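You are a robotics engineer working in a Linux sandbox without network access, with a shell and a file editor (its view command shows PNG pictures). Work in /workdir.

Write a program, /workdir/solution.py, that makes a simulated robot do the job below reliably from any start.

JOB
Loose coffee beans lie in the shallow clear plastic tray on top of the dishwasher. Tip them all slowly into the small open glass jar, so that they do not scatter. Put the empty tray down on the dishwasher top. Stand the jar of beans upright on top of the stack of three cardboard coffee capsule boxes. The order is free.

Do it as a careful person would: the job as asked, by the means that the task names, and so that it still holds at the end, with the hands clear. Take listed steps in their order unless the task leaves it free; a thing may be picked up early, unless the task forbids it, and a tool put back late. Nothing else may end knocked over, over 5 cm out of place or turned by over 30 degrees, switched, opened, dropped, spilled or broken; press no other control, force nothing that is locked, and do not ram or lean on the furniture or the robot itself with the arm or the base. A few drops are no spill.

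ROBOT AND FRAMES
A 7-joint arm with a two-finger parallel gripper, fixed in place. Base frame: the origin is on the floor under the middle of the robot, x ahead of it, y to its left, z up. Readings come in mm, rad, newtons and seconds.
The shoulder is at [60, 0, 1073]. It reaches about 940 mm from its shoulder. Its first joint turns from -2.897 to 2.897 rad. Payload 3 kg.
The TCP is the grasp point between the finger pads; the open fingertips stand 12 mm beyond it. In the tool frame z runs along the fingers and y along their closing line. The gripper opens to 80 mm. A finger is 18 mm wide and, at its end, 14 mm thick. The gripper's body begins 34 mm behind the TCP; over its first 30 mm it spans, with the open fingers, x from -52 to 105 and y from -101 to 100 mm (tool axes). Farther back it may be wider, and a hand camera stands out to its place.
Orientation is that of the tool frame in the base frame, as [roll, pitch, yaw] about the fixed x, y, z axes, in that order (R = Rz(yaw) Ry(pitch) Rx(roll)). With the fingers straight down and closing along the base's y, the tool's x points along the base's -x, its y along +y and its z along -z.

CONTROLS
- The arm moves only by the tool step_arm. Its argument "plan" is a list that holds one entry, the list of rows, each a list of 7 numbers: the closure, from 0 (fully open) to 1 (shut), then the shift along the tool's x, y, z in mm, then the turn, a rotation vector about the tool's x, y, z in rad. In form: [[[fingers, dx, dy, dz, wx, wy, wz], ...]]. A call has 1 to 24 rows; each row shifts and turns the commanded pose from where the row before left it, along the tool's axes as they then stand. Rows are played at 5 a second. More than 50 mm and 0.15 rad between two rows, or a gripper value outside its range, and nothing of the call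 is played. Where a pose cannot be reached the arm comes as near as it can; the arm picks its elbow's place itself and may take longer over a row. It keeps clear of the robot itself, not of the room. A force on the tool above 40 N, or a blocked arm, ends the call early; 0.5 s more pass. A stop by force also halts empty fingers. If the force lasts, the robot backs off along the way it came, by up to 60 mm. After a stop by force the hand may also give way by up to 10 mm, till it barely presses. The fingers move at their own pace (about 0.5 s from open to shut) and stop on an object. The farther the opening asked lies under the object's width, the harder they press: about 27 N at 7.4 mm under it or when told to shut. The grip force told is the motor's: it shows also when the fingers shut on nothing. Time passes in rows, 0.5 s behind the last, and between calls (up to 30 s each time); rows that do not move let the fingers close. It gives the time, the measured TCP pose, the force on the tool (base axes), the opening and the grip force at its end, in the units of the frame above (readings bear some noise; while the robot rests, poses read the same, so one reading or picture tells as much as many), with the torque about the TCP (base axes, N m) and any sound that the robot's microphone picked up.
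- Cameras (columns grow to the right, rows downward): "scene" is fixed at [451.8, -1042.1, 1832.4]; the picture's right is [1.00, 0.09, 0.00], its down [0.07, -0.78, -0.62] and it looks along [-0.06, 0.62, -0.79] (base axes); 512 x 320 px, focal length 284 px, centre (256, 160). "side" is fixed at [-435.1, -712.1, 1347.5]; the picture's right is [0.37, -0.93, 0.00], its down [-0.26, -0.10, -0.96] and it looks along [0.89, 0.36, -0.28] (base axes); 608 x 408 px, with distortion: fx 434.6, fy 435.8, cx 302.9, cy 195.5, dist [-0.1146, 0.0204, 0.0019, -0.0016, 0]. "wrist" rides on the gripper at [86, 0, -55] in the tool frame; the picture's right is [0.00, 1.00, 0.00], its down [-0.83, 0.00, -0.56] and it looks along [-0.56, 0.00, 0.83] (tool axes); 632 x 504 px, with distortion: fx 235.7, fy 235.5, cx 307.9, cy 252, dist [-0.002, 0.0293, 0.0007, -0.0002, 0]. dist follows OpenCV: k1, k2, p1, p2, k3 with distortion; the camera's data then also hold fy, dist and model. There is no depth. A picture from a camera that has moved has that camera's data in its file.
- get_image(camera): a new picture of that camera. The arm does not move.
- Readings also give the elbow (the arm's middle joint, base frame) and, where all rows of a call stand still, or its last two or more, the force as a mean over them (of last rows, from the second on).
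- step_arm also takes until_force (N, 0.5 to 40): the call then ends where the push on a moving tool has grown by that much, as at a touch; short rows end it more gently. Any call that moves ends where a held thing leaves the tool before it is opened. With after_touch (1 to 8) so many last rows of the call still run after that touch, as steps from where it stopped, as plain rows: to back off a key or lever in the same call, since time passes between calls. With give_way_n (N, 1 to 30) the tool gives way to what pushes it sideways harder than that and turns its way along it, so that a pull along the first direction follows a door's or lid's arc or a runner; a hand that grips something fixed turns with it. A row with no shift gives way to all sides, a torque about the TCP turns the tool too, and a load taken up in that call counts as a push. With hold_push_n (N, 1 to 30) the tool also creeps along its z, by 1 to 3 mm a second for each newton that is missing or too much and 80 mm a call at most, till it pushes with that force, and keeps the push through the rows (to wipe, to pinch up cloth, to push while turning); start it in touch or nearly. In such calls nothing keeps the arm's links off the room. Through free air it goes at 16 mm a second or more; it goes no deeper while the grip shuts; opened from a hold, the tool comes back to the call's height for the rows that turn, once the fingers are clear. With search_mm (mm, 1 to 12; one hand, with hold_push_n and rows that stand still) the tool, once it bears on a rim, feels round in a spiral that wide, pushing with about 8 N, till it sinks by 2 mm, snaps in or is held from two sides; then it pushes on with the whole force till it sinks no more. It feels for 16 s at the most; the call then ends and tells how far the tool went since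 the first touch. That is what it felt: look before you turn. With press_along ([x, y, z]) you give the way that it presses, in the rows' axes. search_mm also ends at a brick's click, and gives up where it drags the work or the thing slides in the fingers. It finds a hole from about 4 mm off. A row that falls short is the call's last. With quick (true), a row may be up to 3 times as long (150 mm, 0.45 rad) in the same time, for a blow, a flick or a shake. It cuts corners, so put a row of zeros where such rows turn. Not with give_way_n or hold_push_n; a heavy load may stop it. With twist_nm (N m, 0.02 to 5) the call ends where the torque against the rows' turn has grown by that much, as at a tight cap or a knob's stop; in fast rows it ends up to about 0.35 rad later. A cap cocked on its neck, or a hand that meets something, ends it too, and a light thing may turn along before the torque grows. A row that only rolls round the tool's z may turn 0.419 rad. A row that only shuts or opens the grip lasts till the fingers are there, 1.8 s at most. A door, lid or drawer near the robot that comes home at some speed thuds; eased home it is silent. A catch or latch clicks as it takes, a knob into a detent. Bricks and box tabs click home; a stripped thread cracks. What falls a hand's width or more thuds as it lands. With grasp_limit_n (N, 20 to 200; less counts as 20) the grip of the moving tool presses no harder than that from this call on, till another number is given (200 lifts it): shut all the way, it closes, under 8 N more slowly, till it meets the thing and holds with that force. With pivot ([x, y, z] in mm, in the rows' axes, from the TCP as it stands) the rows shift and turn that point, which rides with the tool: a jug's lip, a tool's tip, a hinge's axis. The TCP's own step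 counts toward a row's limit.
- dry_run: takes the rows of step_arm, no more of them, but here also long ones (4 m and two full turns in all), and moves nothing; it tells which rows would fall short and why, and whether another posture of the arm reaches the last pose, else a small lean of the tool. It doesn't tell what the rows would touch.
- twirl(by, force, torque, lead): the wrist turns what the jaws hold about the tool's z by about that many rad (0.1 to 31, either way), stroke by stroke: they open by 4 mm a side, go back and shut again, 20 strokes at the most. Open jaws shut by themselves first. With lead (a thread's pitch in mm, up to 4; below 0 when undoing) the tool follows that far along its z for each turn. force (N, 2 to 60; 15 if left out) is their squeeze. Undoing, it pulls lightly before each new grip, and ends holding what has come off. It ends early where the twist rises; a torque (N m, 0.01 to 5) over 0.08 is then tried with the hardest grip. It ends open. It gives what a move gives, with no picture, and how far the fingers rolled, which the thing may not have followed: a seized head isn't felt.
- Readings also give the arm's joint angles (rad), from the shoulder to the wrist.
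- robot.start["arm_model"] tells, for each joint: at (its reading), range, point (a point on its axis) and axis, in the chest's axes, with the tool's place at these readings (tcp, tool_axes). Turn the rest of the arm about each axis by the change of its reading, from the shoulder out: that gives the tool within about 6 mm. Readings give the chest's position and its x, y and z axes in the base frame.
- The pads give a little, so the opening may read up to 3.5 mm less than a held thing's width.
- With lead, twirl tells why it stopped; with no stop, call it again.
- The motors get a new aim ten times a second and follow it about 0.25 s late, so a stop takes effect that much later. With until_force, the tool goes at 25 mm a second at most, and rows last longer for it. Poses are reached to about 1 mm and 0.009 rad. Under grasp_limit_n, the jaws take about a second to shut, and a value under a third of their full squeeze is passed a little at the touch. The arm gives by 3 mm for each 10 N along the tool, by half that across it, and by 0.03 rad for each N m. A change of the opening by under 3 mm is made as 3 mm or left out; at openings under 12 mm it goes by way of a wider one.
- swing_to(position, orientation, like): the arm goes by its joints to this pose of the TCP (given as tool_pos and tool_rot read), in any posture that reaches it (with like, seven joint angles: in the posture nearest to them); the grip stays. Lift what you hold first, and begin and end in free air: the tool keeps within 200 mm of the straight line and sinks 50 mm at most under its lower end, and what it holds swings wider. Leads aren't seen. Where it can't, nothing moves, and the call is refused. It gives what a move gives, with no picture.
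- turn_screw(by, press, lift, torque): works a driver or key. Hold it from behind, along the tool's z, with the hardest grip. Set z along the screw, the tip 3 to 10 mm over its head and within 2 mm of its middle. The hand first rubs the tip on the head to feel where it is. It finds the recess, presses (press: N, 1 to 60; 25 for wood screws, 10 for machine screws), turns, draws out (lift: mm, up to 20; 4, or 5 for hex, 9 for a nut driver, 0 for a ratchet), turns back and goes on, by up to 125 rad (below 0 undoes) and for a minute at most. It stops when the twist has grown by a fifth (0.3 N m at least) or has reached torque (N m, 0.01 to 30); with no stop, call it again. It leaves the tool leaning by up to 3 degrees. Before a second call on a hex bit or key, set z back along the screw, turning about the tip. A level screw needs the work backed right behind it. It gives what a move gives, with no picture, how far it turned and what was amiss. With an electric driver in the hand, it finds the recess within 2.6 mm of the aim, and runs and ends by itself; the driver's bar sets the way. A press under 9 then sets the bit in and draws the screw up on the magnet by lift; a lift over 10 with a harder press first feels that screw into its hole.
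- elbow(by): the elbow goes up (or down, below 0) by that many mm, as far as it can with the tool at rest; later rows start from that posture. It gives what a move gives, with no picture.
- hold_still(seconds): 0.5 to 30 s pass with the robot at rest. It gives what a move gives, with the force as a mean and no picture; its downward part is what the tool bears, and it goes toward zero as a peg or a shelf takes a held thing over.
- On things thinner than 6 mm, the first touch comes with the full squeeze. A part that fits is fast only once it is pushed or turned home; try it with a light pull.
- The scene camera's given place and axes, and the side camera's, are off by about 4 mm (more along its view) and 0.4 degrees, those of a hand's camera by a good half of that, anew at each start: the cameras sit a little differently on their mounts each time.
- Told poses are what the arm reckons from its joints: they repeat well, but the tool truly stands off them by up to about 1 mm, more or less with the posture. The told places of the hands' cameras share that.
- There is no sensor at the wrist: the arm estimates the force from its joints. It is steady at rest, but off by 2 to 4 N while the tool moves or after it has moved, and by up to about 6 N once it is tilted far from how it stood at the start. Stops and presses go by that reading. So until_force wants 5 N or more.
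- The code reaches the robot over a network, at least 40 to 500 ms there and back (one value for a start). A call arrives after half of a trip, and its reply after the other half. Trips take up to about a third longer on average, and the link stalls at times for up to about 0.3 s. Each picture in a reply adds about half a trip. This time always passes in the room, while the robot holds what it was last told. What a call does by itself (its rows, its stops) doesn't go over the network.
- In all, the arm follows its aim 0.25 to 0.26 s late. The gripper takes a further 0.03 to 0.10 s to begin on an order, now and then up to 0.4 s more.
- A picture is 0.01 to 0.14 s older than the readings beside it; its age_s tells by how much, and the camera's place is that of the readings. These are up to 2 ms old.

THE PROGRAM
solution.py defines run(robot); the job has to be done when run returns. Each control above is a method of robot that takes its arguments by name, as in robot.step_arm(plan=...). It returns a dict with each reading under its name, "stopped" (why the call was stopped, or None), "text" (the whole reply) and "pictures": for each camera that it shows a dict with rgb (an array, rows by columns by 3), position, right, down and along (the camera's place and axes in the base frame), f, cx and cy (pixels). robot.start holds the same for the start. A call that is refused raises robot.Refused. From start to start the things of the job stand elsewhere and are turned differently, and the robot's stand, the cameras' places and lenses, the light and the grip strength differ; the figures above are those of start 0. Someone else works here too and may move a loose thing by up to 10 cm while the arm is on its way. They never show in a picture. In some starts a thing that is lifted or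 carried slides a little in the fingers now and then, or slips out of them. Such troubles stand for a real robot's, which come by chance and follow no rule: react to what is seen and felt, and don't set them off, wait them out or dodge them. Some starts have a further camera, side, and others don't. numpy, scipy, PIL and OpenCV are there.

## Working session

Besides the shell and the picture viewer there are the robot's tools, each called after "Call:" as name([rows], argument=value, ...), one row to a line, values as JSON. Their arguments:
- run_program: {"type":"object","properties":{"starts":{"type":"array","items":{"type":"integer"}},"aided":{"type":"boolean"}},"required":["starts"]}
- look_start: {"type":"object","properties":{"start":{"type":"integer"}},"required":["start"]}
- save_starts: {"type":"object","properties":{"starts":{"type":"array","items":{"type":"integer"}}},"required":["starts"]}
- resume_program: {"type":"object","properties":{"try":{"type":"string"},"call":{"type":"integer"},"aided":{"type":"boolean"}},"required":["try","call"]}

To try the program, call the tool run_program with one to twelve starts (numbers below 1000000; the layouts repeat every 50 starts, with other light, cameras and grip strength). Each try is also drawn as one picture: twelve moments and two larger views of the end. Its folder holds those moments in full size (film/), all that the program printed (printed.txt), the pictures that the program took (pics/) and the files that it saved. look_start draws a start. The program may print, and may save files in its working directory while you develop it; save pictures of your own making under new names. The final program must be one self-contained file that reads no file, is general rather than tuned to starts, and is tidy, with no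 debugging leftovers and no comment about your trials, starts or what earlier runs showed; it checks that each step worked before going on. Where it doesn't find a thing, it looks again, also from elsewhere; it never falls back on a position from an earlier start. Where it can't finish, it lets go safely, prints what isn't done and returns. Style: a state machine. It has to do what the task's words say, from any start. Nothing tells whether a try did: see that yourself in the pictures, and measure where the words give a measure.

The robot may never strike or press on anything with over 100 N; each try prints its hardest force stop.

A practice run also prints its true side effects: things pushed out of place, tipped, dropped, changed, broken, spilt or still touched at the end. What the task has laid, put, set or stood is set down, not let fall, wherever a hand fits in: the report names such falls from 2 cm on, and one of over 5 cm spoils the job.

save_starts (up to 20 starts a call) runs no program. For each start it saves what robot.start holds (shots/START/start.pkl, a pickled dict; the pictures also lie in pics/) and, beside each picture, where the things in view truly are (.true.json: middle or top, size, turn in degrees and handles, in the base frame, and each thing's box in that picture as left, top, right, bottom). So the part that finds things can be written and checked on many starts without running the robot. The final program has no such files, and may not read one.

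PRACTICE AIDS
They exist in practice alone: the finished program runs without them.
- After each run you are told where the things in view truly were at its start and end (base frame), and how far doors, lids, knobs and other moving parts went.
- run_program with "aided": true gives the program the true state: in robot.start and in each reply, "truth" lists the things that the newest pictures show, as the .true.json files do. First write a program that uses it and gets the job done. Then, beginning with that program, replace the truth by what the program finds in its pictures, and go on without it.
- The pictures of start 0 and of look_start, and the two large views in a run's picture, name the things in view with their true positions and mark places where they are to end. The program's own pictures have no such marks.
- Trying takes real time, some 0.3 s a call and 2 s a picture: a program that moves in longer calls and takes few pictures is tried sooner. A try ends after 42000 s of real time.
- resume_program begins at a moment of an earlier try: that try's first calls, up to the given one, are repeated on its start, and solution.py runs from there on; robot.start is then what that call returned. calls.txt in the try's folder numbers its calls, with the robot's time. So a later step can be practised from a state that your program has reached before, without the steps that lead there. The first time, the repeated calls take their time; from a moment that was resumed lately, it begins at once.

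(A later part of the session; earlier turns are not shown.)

View /workdir/runs/043_start347/film.png

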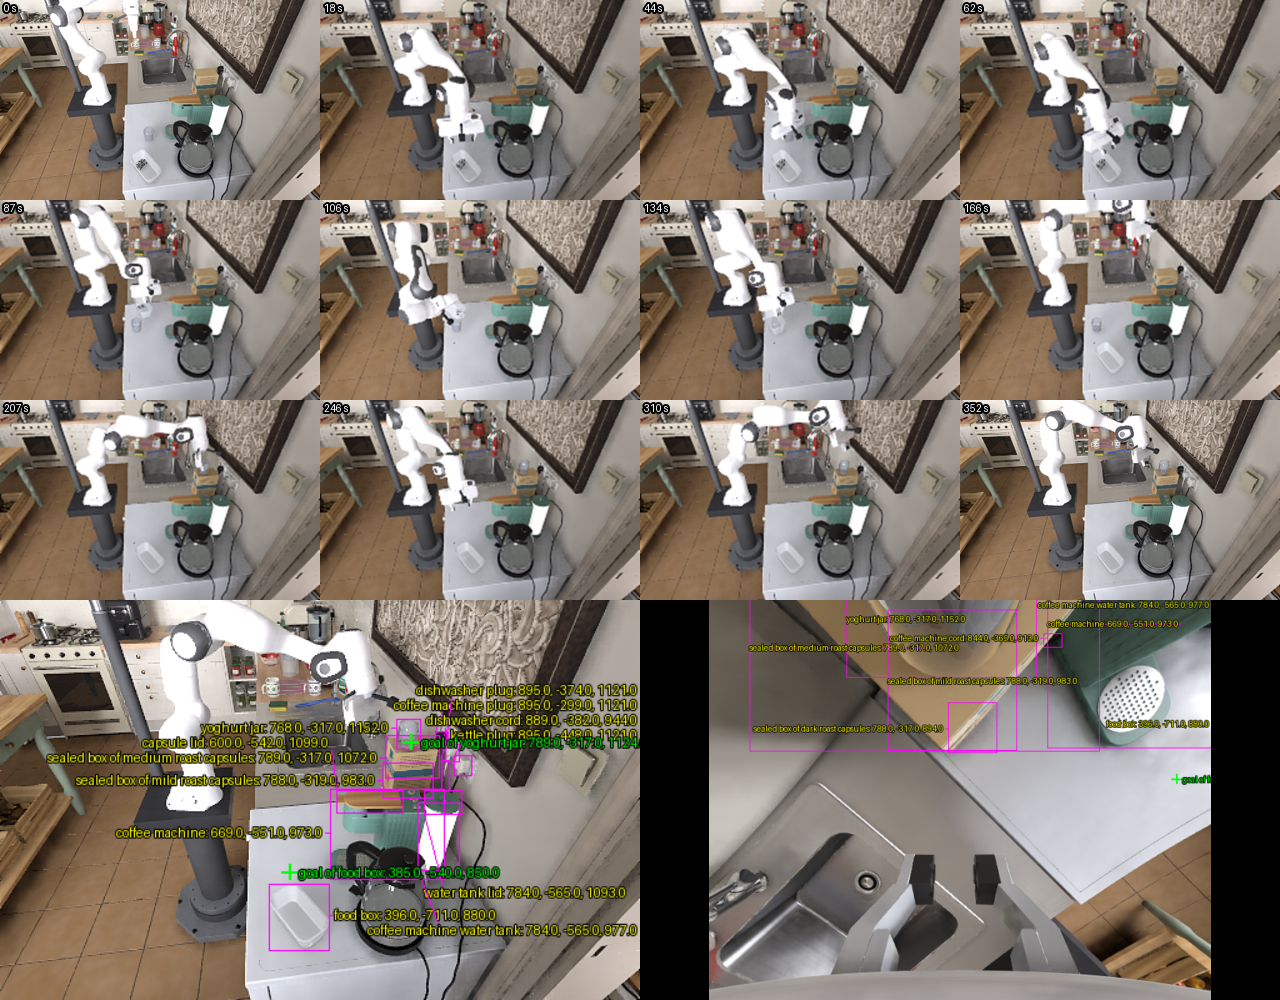

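```bash
cd /workdir && sed -n '118,200p' runs/043_start347/calls.txt | cut -c1-210; ls runs/043_start347/pics | grep wrist.png | tail -70 | tr '\n' ' '; cat mont.py
```

```text
118 196.3 s step_arm
119 196.6 s get_image
120 199.3 s step_arm
121 199.7 s get_image
122 202.3 s step_arm
123 202.6 s get_image
124 207.0 s step_arm
125 207.3 s get_image
126 209.1 s step_arm
127 210.9 s step_arm
128 211.3 s get_image
129 215.6 s step_arm
130 215.9 s get_image
131 221.1 s step_arm
132 221.4 s get_image
133 227.0 s step_arm
134 227.4 s get_image
135 229.4 s step_arm
136 229.7 s get_image
137 233.4 s step_arm
138 234.4 s step_arm
139 235.8 s swing_to
140 237.5 s swing_to
141 238.5 s step_arm
142 238.8 s get_image
143 241.4 s step_arm
144 241.7 s get_image
145 245.6 s step_arm
146 245.9 s get_image
147 248.3 s step_arm
148 248.6 s get_image
149 254.9 s step_arm
150 255.2 s get_image
151 259.6 s step_arm
152 259.9 s get_image
153 266.9 s step_arm
154 271.3 s step_arm
155 272.4 s step_arm
156 273.6 s swing_to
157 275.4 s swing_to
158 276.3 s step_arm
159 276.7 s get_image
160 279.7 s step_arm
161 283.1 s step_arm
162 284.1 s step_arm
163 285.8 s step_arm
164 287.6 s step_arm
165 287.9 s get_image
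166 293.9 s step_arm
167 299.6 s step_arm
168 300.7 s step_arm
169 301.8 s step_arm
170 303.5 s swing_to
171 304.6 s step_arm
172 304.8 s get_image
173 306.8 s step_arm
174 308.4 s step_arm
175 310.2 s step_arm
176 312.6 s step_arm
177 312.9 s get_image
178 317.9 s step_arm
179 318.2 s get_image
180 323.8 s step_arm
181 324.2 s get_image
182 327.0 s step_arm
183 327.3 s get_image
184 330.9 s step_arm
185 332.0 s step_arm
186 333.8 s swing_to
187 334.8 s step_arm
188 335.1 s get_image
189 337.8 s step_arm
190 338.1 s get_image
191 341.9 s step_arm
192 342.2 s get_image
193 344.6 s step_arm
194 344.9 s get_image
195 351.2 s step_arm
196 351.5 s get_image
013_wrist.png 016_wrist.png 022_wrist.png 024_wrist.png 028_wrist.png 032_wrist.png 034_wrist.png 037_wrist.png 039_wrist.png 043_wrist.png 049_wrist.png 051_wrist.png 055_wrist.png 059_wrist.png 061_wrist.png 064_wrist.png 066_wrist.png 069_wrist.png 071_wrist.png 074_wrist.png 076_wrist.png 079_wrist.png 081_wrist.png 084_wrist.png 087_wrist.png 089_wrist.png 092_wrist.png 095_wrist.png 098_wrist.png 101_wrist.png 103_wrist.png 105_wrist.png 108_wrist.png 111_wrist.png 113_wrist.png 116_wrist.png 123_wrist.png 129_wrist.png 131_wrist.png 134_wrist.png 138_wrist.png 140_wrist.png 142_wrist.png 145_wrist.png 147_wrist.png 149_wrist.png 152_wrist.png 155_wrist.png 157_wrist.png 160_wrist.png 162_wrist.png 164_wrist.png 171_wrist.png 173_wrist.png 175_wrist.png 178_wrist.png 180_wrist.png 183_wrist.png 191_wrist.png 197_wrist.png 205_wrist.png 211_wrist.png 213_wrist.png 215_wrist.png 218_wrist.png 223_wrist.png 225_wrist.png 227_wrist.png 230_wrist.png 232_wrist.png import sys, cv2, numpy as np
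def mont(files, cols, out, scale=1.0, size=None, labels=None):
    ims=[]
    for i,f in enumerate(files):
        im=cv2.imread(f) if isinstance(f,str) else f.copy()
        if size: im=cv2.resize(im,size,interpolation=cv2.INTER_AREA if size[0]<im.shape[1] else cv2.INTER_CUBIC)
        elif scale!=1: im=cv2.resize(im,None,fx=scale,fy=scale,interpolation=cv2.INTER_AREA if scale<1 else cv2.INTER_CUBIC)
        lab=labels[i] if labels else (f[-28:] if isinstance(f,str) else '')
        cv2.putText(im,str(lab),(3,14),0,0.45,(0,255,255),1)
        ims.append(im)
    h=max(i.shape[0] for i in ims); w=max(i.shape[1] for i in ims)
    rows=(len(ims)+cols-1)//cols
    M=np.zeros((rows*h,cols*w,3),np.uint8)
    for i,im in enumerate(ims):
        M[i//cols*h:i//cols*h+im.shape[0], i%cols*w:i%cols*w+im.shape[1]]=im
    cv2.imwrite(out,M)
if __name__=='__main__':
    mont(sys.argv[4:],int(sys.argv[2]),sys.argv[1],float(sys.argv[3]))
```

```bash
cd /workdir && grep -n "def \|^class " solution.py | sed -n '60,200p'
```

```text
470:def brighter_inside(middle, inner, outer, before, behind):
474:def far_brighter_inside(middle, inner, outer, before, behind):
478:def bright_line(middle, inner, outer, before, behind):
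482:def dark_line(middle, inner, outer, before, behind):
486:def any_edge(middle, inner, outer, before, behind):
490:def darker_inside(middle, inner, outer, before, behind):
494:def match(pictures, contours, poses):
500:def agreement(picture, edges, poses, least=0.3):
508:def nudged(pose, steps):
515:def climb(score, pose, reach, first=9, rounds=5):
526:class Chart:
529:    def __init__(self, frame, patch, cell):
534:    def points(self, z):
537:    def gather(self, layers, offsets):
547:    def scores(self, pictures, contours, yaws):
565:    def moved(self, plane, step):
569:    def peaks(self, scores, yaws, count, apart_by):
592:def fit_camera(pictures):
599:def tints(picture):
623:def find_top(pictures):
638:def fit_top(picture, top):
668:def locate(pictures, contours, chart, yaws, count=3):
678:def refit(picture, edges, pose, reach, spin=0.0, least=0.3):
684:def fit_held(picture, kind, tool, grip):
689:    def score(pivots):
692:    def settle(pose):
707:def beans_on(picture, pose, half_length, half_width, sizes=(0, np.inf)):
722:def stray_beans(pictures, room, least):
738:class Stuck(Exception):
742:class Arm:
745:    def __init__(self, robot):
752:    def take(self, reply):
760:    def rows(self, poses):
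768:    def play(self, poses, **options):
781:    def holds(self):
785:    def in_touch(self):
789:    def reaches(self, poses):
793:    def line(self, goal, step=35.0, swing=0.12, **options):
796:    def swing(self, pose, posture):
802:    def open_to(self, gap, **options):
806:    def look(self):
818:    def look_round(self):
833:def pinch(side):
838:def clasp(pitch):
845:def lip(side):
851:def tipped(jar, way, side, tilt):
859:def glide(start, end, spin, z, via=None, count=10):
867:def spins(start, end):
873:def smooth(poses, step, swing):
877:def tray_ways(room, start, end, things):
895:def ranked(room, plans, things, q=None):
911:def alike(plan, other):
916:def pour_plans(room, jar, tray):
937:def jar_ways(room, start, end):
958:def jar_plans(room, jar, goal, things):
981:def raised(tilt):
986:def fallen_plans(room, fallen, things):
1011:def tray_rests(room, here, grip, spot, things, q=None):
1027:def pouring_spots(room, tray):
1036:class Kind:
1069:class Job:
1072:    def __init__(self, robot):
1093:    def run(self):
1114:    def decide(self):
1130:    def find_room(self):
1143:    def find_stack(self):
1153:    def survey(self):
1169:    def find_fallen_jar(self):
1185:    def plan_righting(self):
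1193:    def right_jar(self):
1197:    def plan_pouring(self):
1216:    def move_jar(self):
1221:    def fetch_tray(self):
1226:    def pour(self):
1241:    def put_tray_down(self):
1253:    def plan_stacking(self):
1262:    def stack_jar(self):
1269:    def inspect(self):
1280:    def find_strays(self):
1287:    def fetch_strays(self):
1295:    def plan_clearing(self):
1307:    def move_tray(self):
1311:    def untried(self, plans):
1316:    def obstacles(self, but=None):
1319:    def clearance(self, paths, q):
1322:    def route(self, goal, posture, by_joints):
1344:    def travel(self, goal, posture, twist=0.45):
1364:    def approach(self, place, point, pitches, rise=0.0, balls=OPEN_HAND_BALLS):
1380:    def view(self, place, distance):
1387:    def has_room(self, kind, pose):
1392:    def confirm(self, kind, candidates):
1406:    def move(self, kind):
1411:    def pick_up(self, kind):
1444:    def carry(self, poses):
1449:    def advance(self, poses):
1464:    def check_grip(self):
1475:    def set_down(self, pose):
1502:    def release(self, opening):
1506:    def pinch_bean(self, bean):
1522:    def drop_bean(self):
1532:    def let_go(self):
1549:    def can_rest(self, pose):
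1555:def run(robot):
```

```bash
cd /workdir && P=runs/043_start347/pics; python3 mont.py v/s347.png 3 0.95 $P/173_wrist.png $P/191_wrist.png $P/197_wrist.png $P/205_wrist.png $P/211_wrist.png $P/225_wrist.png; sed -n '1069,1130p;1224,1296p;1500,1556p' solution.py
```

```text
class Job:
    """The state machine. Each state is a method that returns the next state, or None at the end."""

    def __init__(self, robot):
        self.arm = Arm(robot)
        self.kin = Kinematics(robot.start)
        self.room = None
        self.top_seen = False
        self.stack_seen = False
        self.places = {}        # where the tray and the jar are known to stand
        self.hints = {}         # where to look for them first
        self.has_beans = {}
        self.strays = []        # beans seen outside the tray and the jar
        self.pours = 0
        self.sweeps = 0
        self.jar_moves = 0
        self.jar_raised = False
        self.stacked = False
        self.plan = None
        self.ruled_out = []     # plans that the arm could not follow
        self.load = None        # the kind of thing in the fingers
        self.grip = None        # the tool's pose in that thing's frame
        self.trail = []         # the poses that it has been carried through

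    def run(self):
        state, setbacks = self.decide, 0
        while state:
            try:
                state = state()
            except (Stuck, self.arm.robot.Refused) as trouble:
                print(f"{state.__name__}: {trouble}")
                setbacks += 1
                self.let_go()
                state = self.decide if setbacks < SETBACKS and not self.load else None
        if self.has_beans.get(TRAY, True) or not self.has_beans.get(JAR) or self.strays:
            print("not done: the beans are not all in the jar")
        if self.load:
            print(f"not done: the {self.load.name} is not put down")
        if TRAY not in self.places:
            print("not done: the tray is not seen standing on the dishwasher top")
        if not self.stacked:
            print("not done: the jar is not on the stack")

    # ---- states

    def decide(self):
        if not self.top_seen:
            return self.find_room
        if self.jar_raised and JAR not in self.places:
            return self.inspect
        if len(self.places) < 2:
            return self.survey
        if self.stacked:
            return self.find_strays
        if FALLEN in self.places:
            return self.plan_righting
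        emptied = not self.has_beans[TRAY] and (self.has_beans[JAR] or self.pours)
        if not emptied and self.pours < POURS:
            return self.plan_pouring
        return self.plan_stacking if self.stack_seen else self.find_stack

    def find_room(self):
        return self.pour

    def pour(self):
        way, side, last = self.plan["way"], self.plan["side"], 0.0
        for tilt, rate, least in TILT_STEPS:
            tilts = np.linspace(last, tilt, int(np.ceil((tilt - last) / rate)) + 1)[1:] * DEG
            picture = self.advance([tipped(self.places[JAR], way, side, t) for t in tilts])
            last = tilt
            if least:
                jar, score = refit(picture, JAR.edges, self.places[JAR], 10, least=0.2)
                if score < least:
                    raise Stuck("the jar is not before the tray's corner")
                if apart(jar, self.places[JAR])[0] > 5 and score > 0.55:
                    self.places[JAR] = self.hints[JAR] = jar
        self.pours += 1
        return self.put_tray_down

    def put_tray_down(self):
        way, side, jar = self.plan["way"], self.plan["side"], self.places[JAR]
        self.advance([tipped(jar, way, side, t) for t in np.linspace(FULL_TILT, 0, 25)[1:]])
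        plans = tray_rests(self.room, self.trail[-1], self.grip, jar, [jar_block(jar)], self.arm.joints)
        rest = next((plan for plan in plans[:20] if self.arm.reaches(plan["path"])), None)
        if rest is None:
            raise Stuck("there is no free place for the tray within reach")
        self.carry(rest["carry"][1:-1])
        self.set_down(rest["carry"][-1])
        self.places = {}
        return self.survey

    def plan_stacking(self):
        goal = self.room.stack @ shift(-18, 0, 0)
        plans = self.untried(jar_plans(self.room, self.places[JAR], goal, [tray_block(self.places[TRAY])]))
        if not plans:
            self.ruled_out = []
            raise Stuck("there is no way to bring the jar to the stack")
        self.plan = plans[0]
        return self.stack_jar

    def stack_jar(self):
        self.pick_up(JAR)
        self.carry(self.plan["carry"][1:-1])
        self.jar_raised = True
        self.set_down(self.plan["carry"][-1])
        return self.inspect

    def inspect(self):
        self.places = {JAR: self.hints[JAR]}
        for offset in ((-150, 0, 0), (-110, 60, 0)):
            picture = self.view(self.room.stack @ shift(offset), 260)
            self.places[JAR], score = refit(picture, JAR.edges, self.room.stack, 36)
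            if score > 0.5:
                self.stacked = True
                return self.decide
        self.stacked = self.jar_raised = self.stack_seen = False
        raise Stuck("the jar does not stand on the stack")

    def find_strays(self):
        self.sweeps += 1
        pictures = [self.view(self.room.spot(*spot), 260) for spot in SWEEP_SPOTS]
        pictures += [self.view(shift(bean), 220) for bean in stray_beans(pictures, self.room, 1)[:4]]
        self.strays = stray_beans(pictures, self.room, 2)
        return self.fetch_strays if self.strays and self.sweeps < SWEEPS else None

    def fetch_strays(self):
        following = None
        for bean in self.strays:
            if self.pinch_bean(bean):
                self.drop_bean()
                following = self.inspect
        return following or self.plan_clearing

    def plan_clearing(self):
        tray = self.places[TRAY]
        self.places[kind] = seen

    def release(self, opening):
        self.arm.open_to(max(opening, self.arm.gap))
        self.arm.line(shift(0, 0, HOVER) @ self.arm.pose, step=15)

    def pinch_bean(self, bean):
        """Take a bean with the fingertips, lightly. True if it has left the top."""
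        arm = self.arm
        arm.closure = 0.75
        pose = self.approach(np.r_[bean[:2], TOP_Z], TIPS, (0,), HOVER, PINCH_BALLS)
        beans = [] if pose is None else beans_on(arm.look(), flat(*bean[:2]), 12, 12)
        if len(beans) == 0:
            return False
        pose[:2, 3] = min(beans, key=lambda other: np.linalg.norm(other - bean))[:2]
        if arm.line(shift(0, 0, 12) @ pose, step=13, until_force=12):
            arm.line(shift(0, 0, -3) @ pose, step=1.5, until_force=6)
            arm.line(shift(0, 0, 0.7) @ arm.pose)
            arm.open_to(4)
        arm.line(shift(0, 0, HOVER) @ pose, step=15)
        return len(beans_on(arm.look(), flat(*pose[:2, 3]), 5, 5)) == 0

    def drop_bean(self):
        """Let the held bean go just over the jar's mouth."""
        arm, jar = self.arm, self.places[JAR]
        pose = self.approach(jar[:3, 3] + (JAR_H + 7) * UP, TIPS, (0, 15, 30), HOVER / 2, PINCH_BALLS)
        seen, score = refit(arm.look(), JAR.edges, jar, 10)
        if pose is None or score < 0.45:
            raise Stuck("the bean cannot be brought to the jar")
        arm.line(shift(seen[:3, 3] - jar[:3, 3]) @ pose, step=8)
        self.release(20)

    def let_go(self):
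        """After a setback: take what is held back to a free place, set it down and clear the hand."""
        for _ in range(3):
            try:
                if self.load:
                    way = [self.arm.pose @ inverse(self.grip), *self.trail[::-1]]
                    way = way[:1 + next((k for k, pose in enumerate(way) if self.can_rest(pose)), len(way))]
                    self.arm.play([pose @ self.grip for pose in smooth(way, 20, 0.07)])
                    self.trail, self.jar_raised = self.trail[:len(self.trail) + 1 - len(way)], self.stacked
                    self.set_down(flat(*way[-1][:2, 3], heading(way[-1])))
                elif self.arm.pose[2, 3] < TOP_Z + 100:
                    self.release(40)
                break
            except (Stuck, self.arm.robot.Refused) as trouble:
                print(f"let_go: {trouble}")
        self.places = {}

    def can_rest(self, pose):
        rest = flat(*pose[:2, 3], heading(pose))
        return (pose[2, 2] > np.cos(12 * DEG) and pose[2, 3] < TOP_Z + HIGH + 10 and self.room.inside(rest) > 45
                and self.room.load_ease([[rest]], self.load.balls, self.obstacles())[0] > 0.6)


def run(robot):
    Job(robot).run()
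```

View /workdir/v/s347.png

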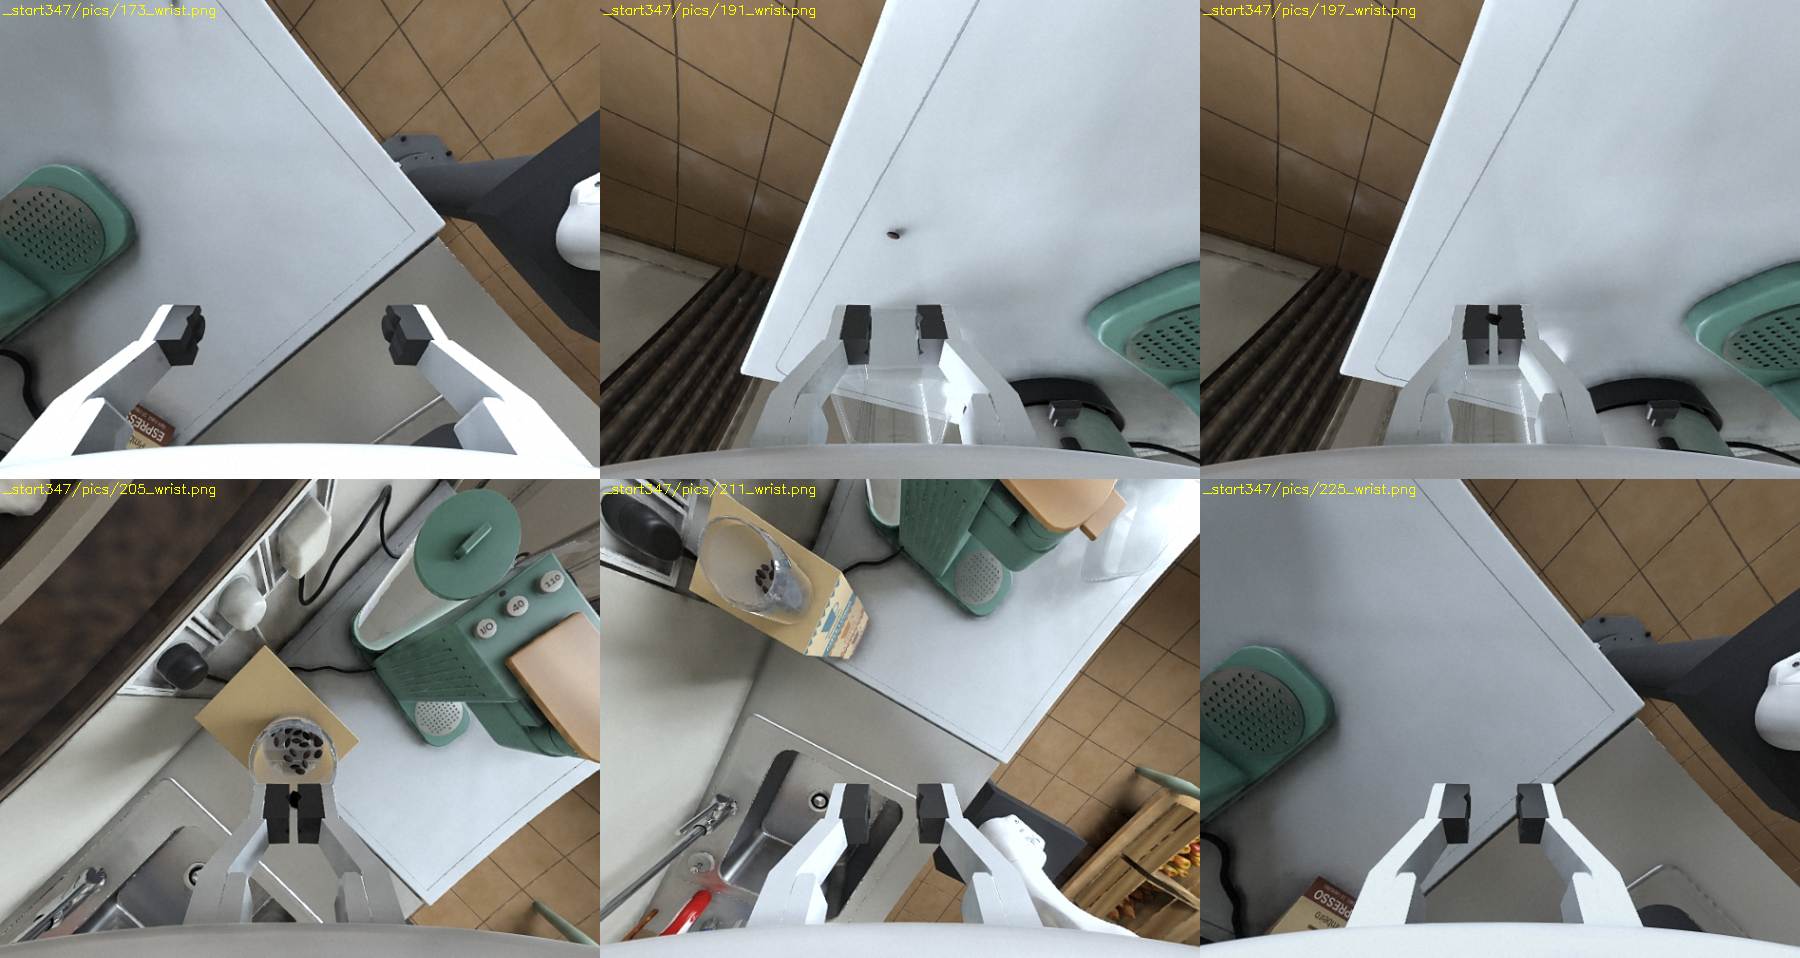

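```bash
cd /workdir && P=runs/043_start347/pics; python3 mont.py v/s347b.png 4 0.75 $P/0{69,71,74,76,79,81,84,87,89,92,95,98}_wrist.png; python3 mont.py v/s347c.png 4 0.75 $P/1{01,03,05,08,11,13,16,23}_wrist.png; grep -n "TILT_STEPS" -A3 solution.py | head -12; sed -n '833,858p' solution.py
```

```text
1065:TILT_STEPS = ((25, 3.0, 0.45), (50, 3.0, None), (70, 3.0, 0.42), (84, 1.5, 0.3), (96, 0.7, None),
1066-              (104, 0.7, None), (110, 0.7, None), (116, 0.7, None), (124, 1.0, None))
1067-
1068-
--
1228:        for tilt, rate, least in TILT_STEPS:
1229-            tilts = np.linspace(last, tilt, int(np.ceil((tilt - last) / rate)) + 1)[1:] * DEG
1230-            picture = self.advance([tipped(self.places[JAR], way, side, t) for t in tilts])
1231-            last = tilt
def pinch(side):
    """The tool's pose in the tray's frame: on a long wall, with the camera over the pouring (+x) end."""
    return shift(-25, side * 40.0, TRAY_H - 12) @ hand(0, 30 * DEG, -side * TRAY_TAPER)


def clasp(pitch):
    """The tool's pose in the jar's frame: as deep over the jar as the palm allows."""
    ahead = 3 + 4.6 * pitch
    height = JAR_H - (32 + ahead - JAR_MOUTH_R * np.sin(pitch)) / np.cos(pitch)
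    return shift(0, 0, height) @ hand(0, pitch) @ shift(0, 0, -ahead)


def lip(side):
    """The outer tip of the pouring corner, across from the pinched wall, in the tray's frame."""
    a, b, r = TRAY_RIM
    return np.array([a - r + r * np.sqrt(0.5), -side * (b - r + r * np.sqrt(0.5)), TRAY_H])


def tipped(jar, way, side, tilt):
    """The tray's pose when tipped by tilt toward the heading way, its lip drawing up to the jar's mouth."""
    near = np.clip((tilt / DEG - 10) / 60, 0, 1)
    height = np.interp(tilt / DEG, (0, 45, 75, 100), (LOW + TRAY_H, JAR_H + 16, JAR_H + 4, JAR_H - 1))
    return (flat(*jar[:2, 3], way, jar[2, 3]) @ shift(-62 + 50 * near, 0, height)
            @ turn("y", tilt) @ turn("z", side * 45 * DEG) @ shift(-lip(side)))
```

View /workdir/v/s347b.png

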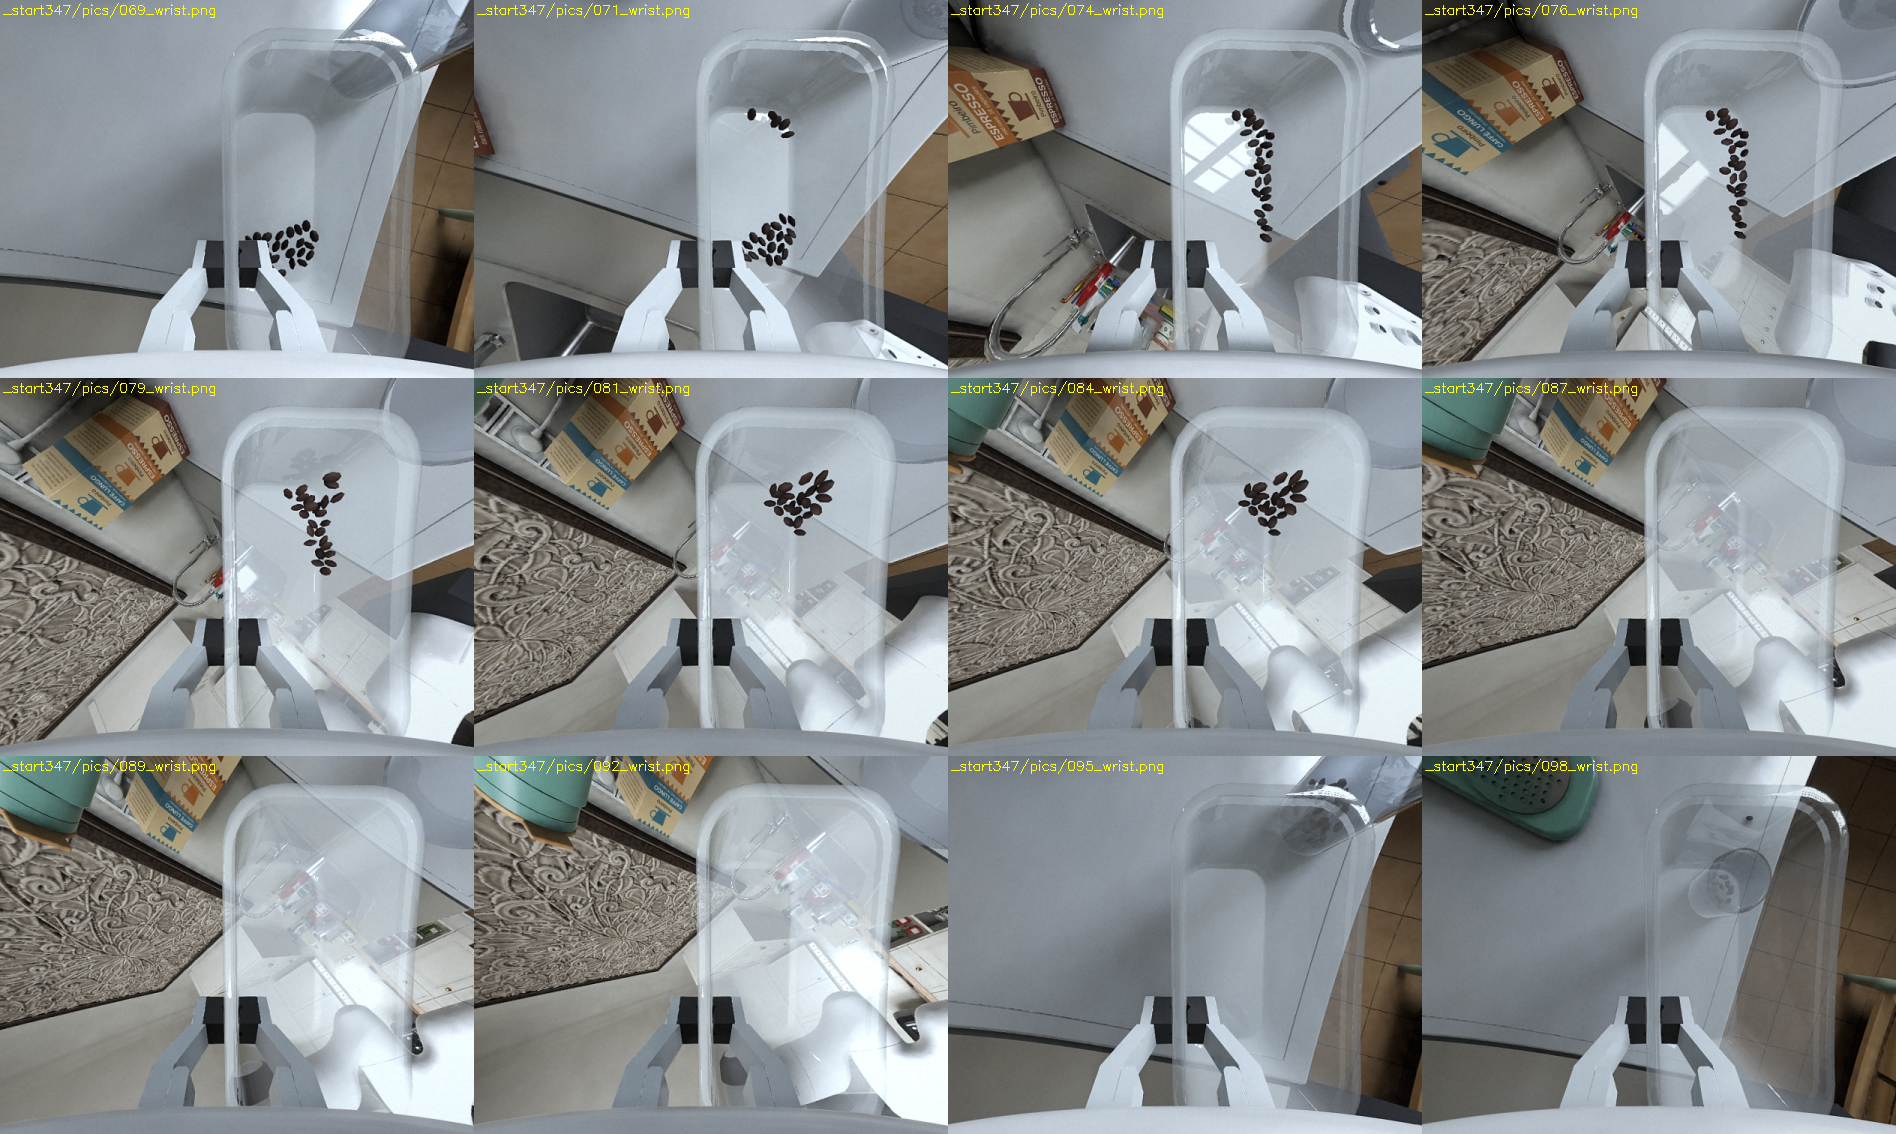

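View /workdir/v/ver6.png

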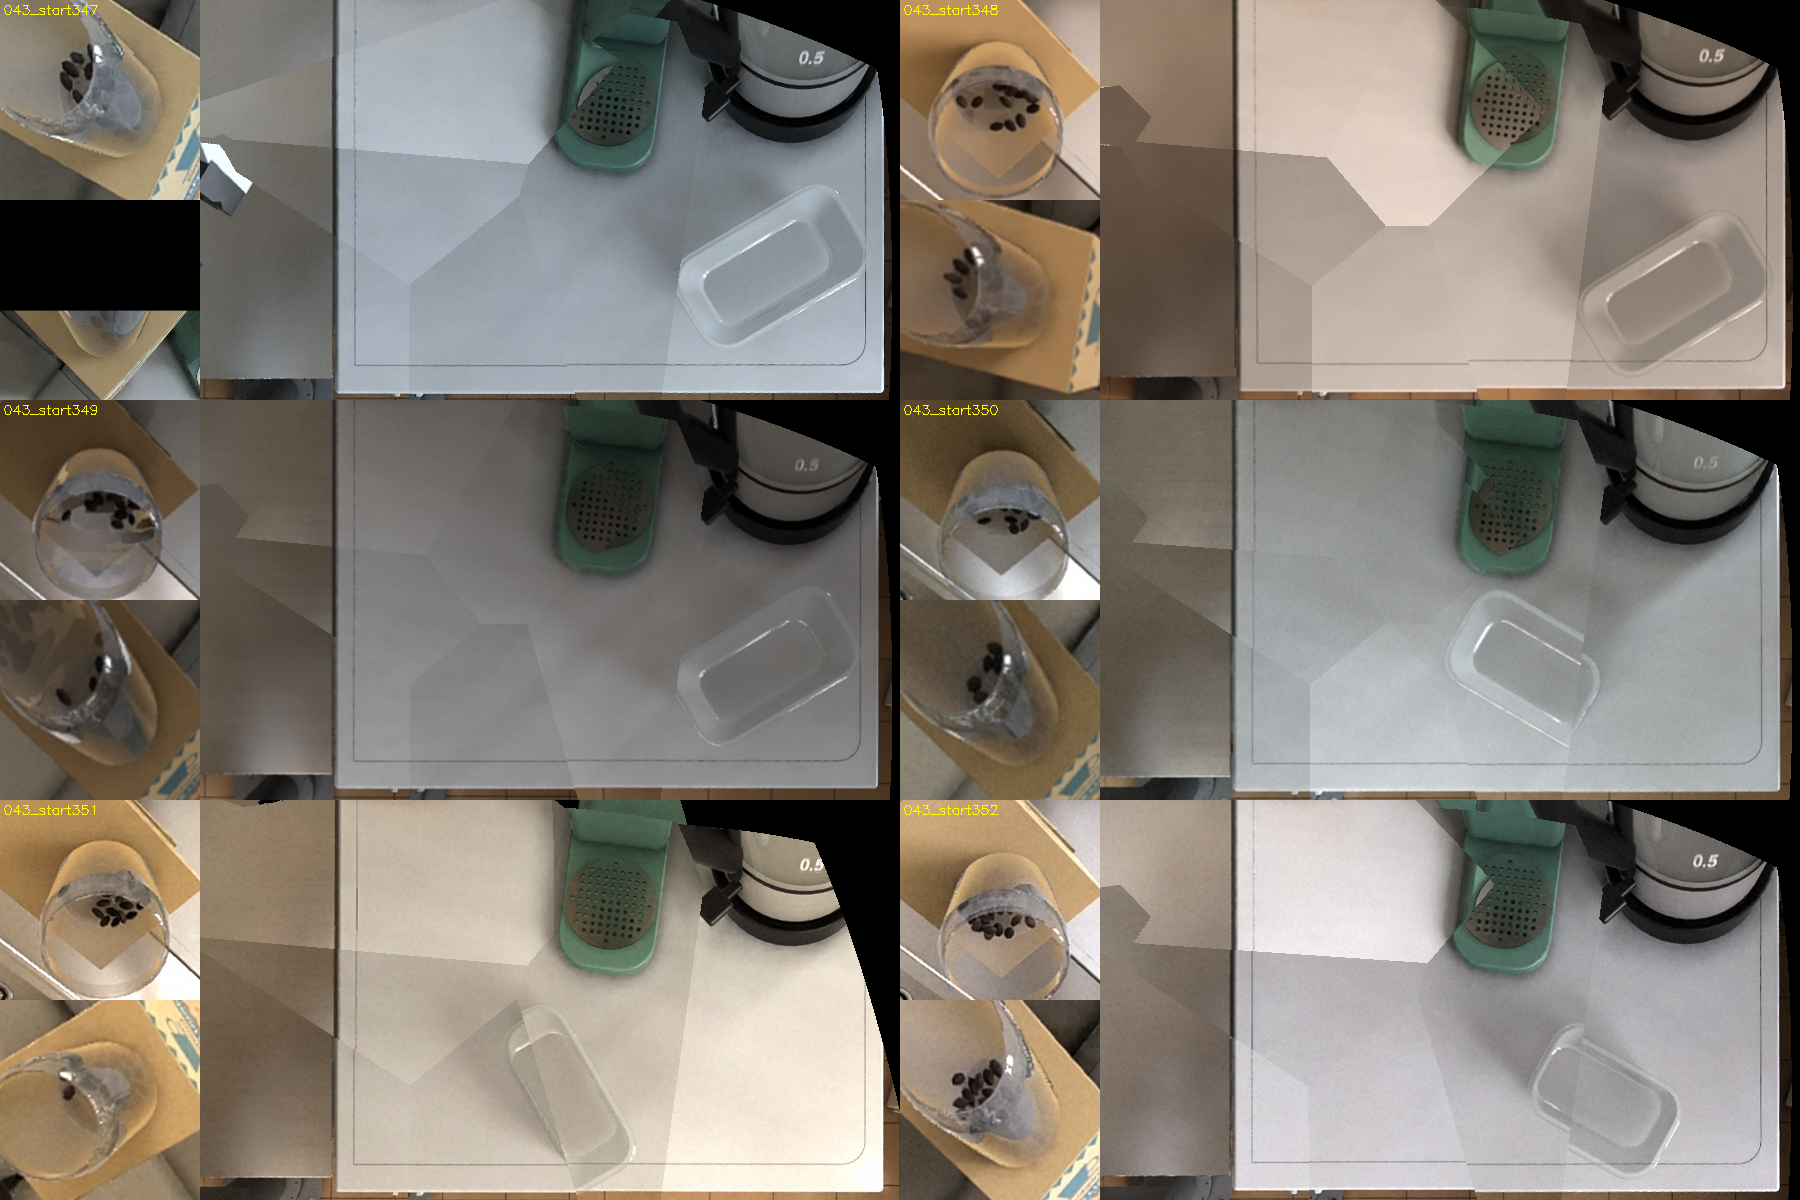

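View /workdir/v/ver7.png

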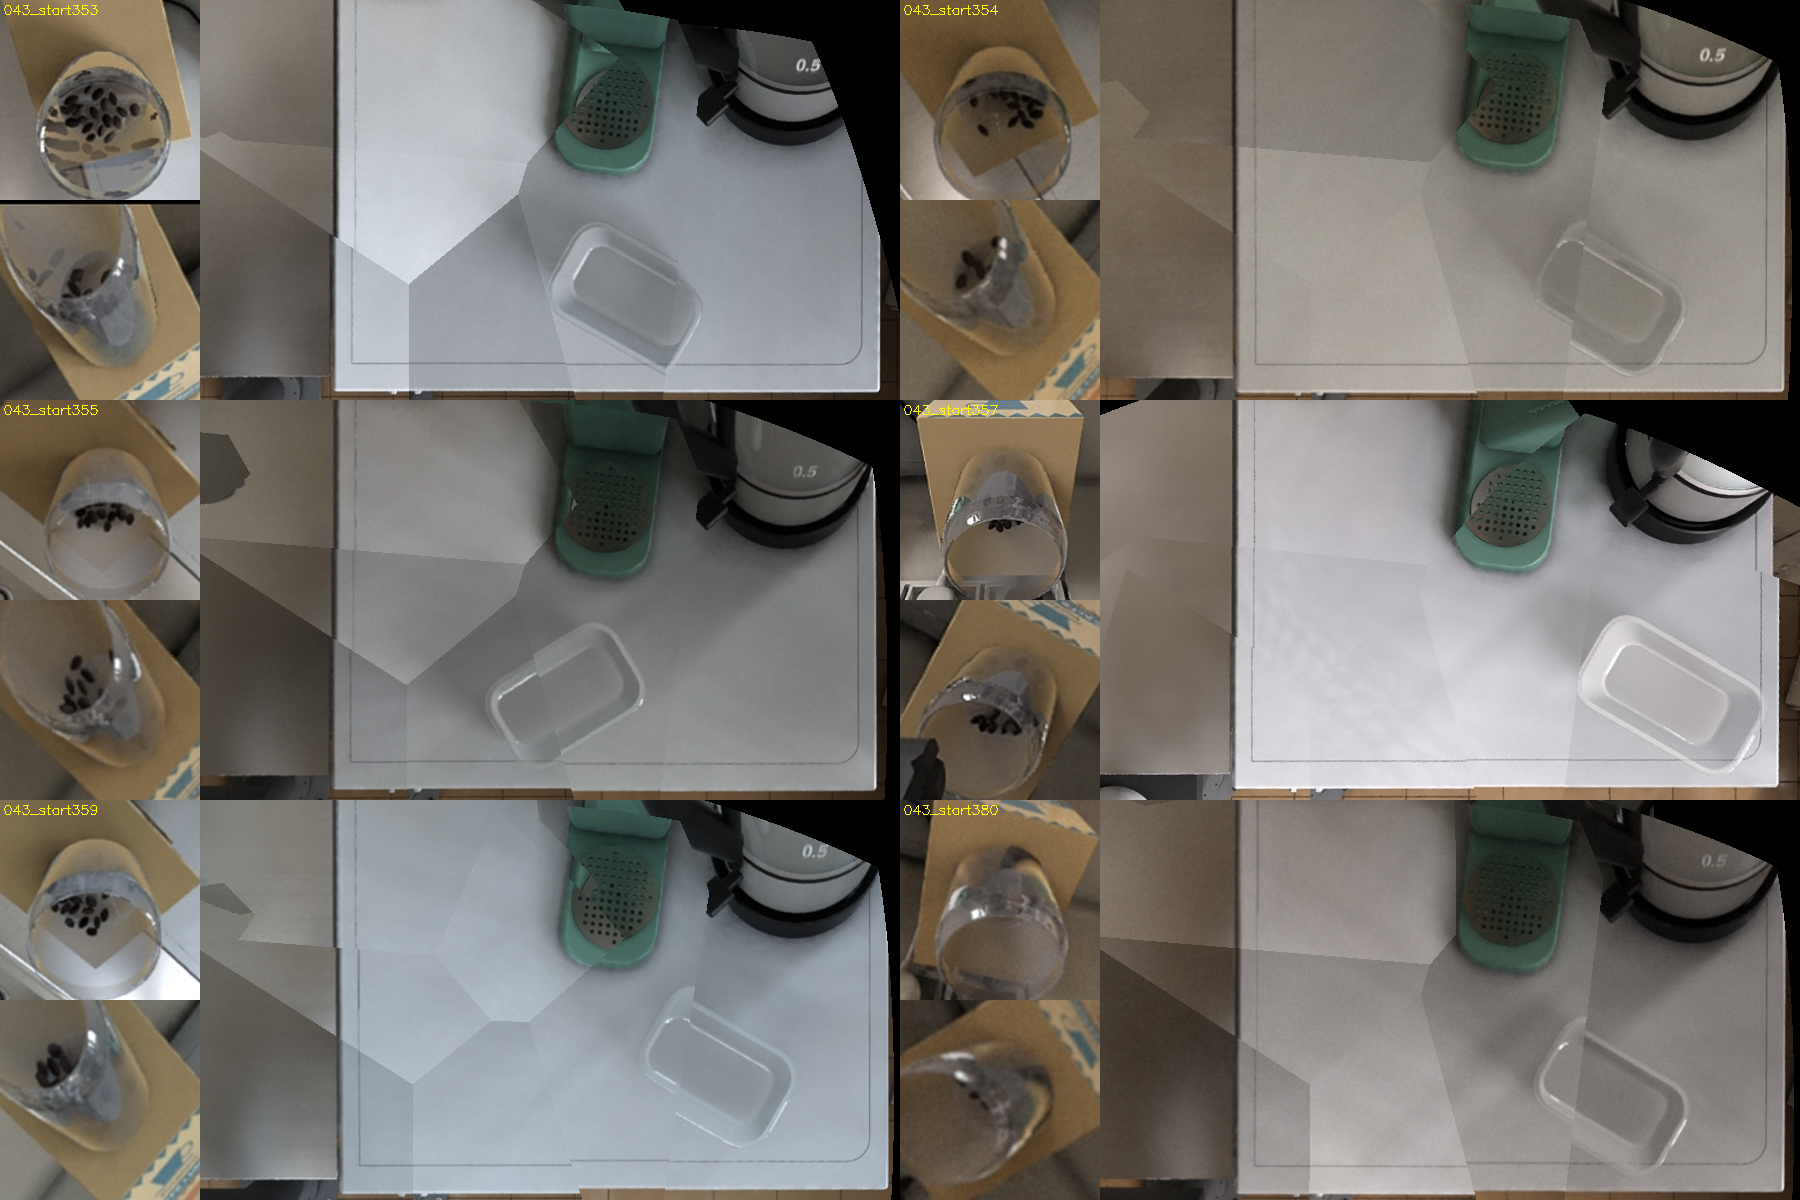

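```bash
cd /workdir; ls runs/043_start351/pics | grep wrist.png | head -50 | tr '\n' ' '; sed -n '1,75p' solution.py
```

```text
000_wrist.png 001_wrist.png 005_wrist.png 008_wrist.png 010_wrist.png 013_wrist.png 022_wrist.png 028_wrist.png 030_wrist.png 034_wrist.png 038_wrist.png 042_wrist.png 051_wrist.png 057_wrist.png 059_wrist.png 063_wrist.png 067_wrist.png 069_wrist.png 072_wrist.png 074_wrist.png 077_wrist.png 079_wrist.png 082_wrist.png 084_wrist.png 087_wrist.png 089_wrist.png 092_wrist.png 094_wrist.png 097_wrist.png 099_wrist.png 101_wrist.png 104_wrist.png 107_wrist.png 109_wrist.png 112_wrist.png 114_wrist.png 118_wrist.png 120_wrist.png 123_wrist.png 125_wrist.png 128_wrist.png 130_wrist.png 133_wrist.png 136_wrist.png 139_wrist.png 141_wrist.png 143_wrist.png 145_wrist.png 148_wrist.png 151_wrist.png """Tip the coffee beans from the tray into the jar, put the tray down, stand the jar on the box stack.

Lengths are in mm and angles in rad, in the base frame unless a name says otherwise.
A pose is a 4 x 4 matrix. The job itself is the state machine in class Job.
"""
from dataclasses import dataclass

import cv2
import numpy as np
from scipy import ndimage
from scipy.spatial.transform import Rotation

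DEG = np.pi / 180
UP = np.array([0.0, 0.0, 1.0])

# The things of the job.
TOP_Z = 850.0                       # height of the dishwasher top
TOP_WIDTH = 600.0
SINK_EDGE = 440.0                   # the counter goes on level this far to the left of the top's middle
TRAY_H = 61.0
TRAY_RIM = (80.0, 44.5, 24.0)       # half length, half width, corner radius
TRAY_FLOOR = (68.0, 33.0, 14.0)
TRAY_TAPER = 7 * DEG
JAR_H, JAR_R, JAR_MOUTH_R = 70.0, 30.0, 26.0
BOX_DEPTH, BOX_WIDTH, STACK_H = 125.0, 94.0, 267.0

EYE = np.array([86.0, 0.0, -55.0])  # the hand camera's place in the tool frame
TIPS = np.array([0.0, 0.0, 12.0])   # the place between the fingertips in the tool frame


# ---------------------------------------------------------------- geometry

def turn(axis, angle):
    """Pose that turns about an axis through the origin."""
    if isinstance(axis, str):
        axis = np.eye(3)["xyz".index(axis)]
    pose = np.eye(4)
    pose[:3, :3] = cv2.Rodrigues(np.asarray(axis, float) * angle)[0]
    return pose


def shift(x, y=None, z=None):
    pose = np.eye(4)
    pose[:3, 3] = x if y is None else (x, y, z)
    return pose


def inverse(pose):
    return np.linalg.inv(pose)


def apply(pose, points):
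    return np.asarray(points, float) @ pose[:3, :3].T + pose[:3, 3]


def flat(x, y, yaw=0.0, z=TOP_Z):
    """Pose of a thing that stands upright at x, y."""
    return shift(x, y, z) @ turn("z", yaw)


# A fallen jar's frame lies on the top under its middle, with x toward its mouth. This is the jar in that frame.
LYING = shift(-JAR_H / 2, 0, JAR_R) @ turn("y", 90 * DEG)


def heading(pose):
    return np.arctan2(pose[1, 0], pose[0, 0])


def wrap(angle):
    return (angle + np.pi) % (2 * np.pi) - np.pi


def hand(yaw, pitch=0.0, roll=0.0):
    """Tool turn with the camera side toward yaw and the fingers leaning that way by pitch."""
    return turn("z", yaw) @ turn("x", roll) @ turn("y", -pitch) @ np.diag([1.0, -1.0, -1.0, 1.0])
```

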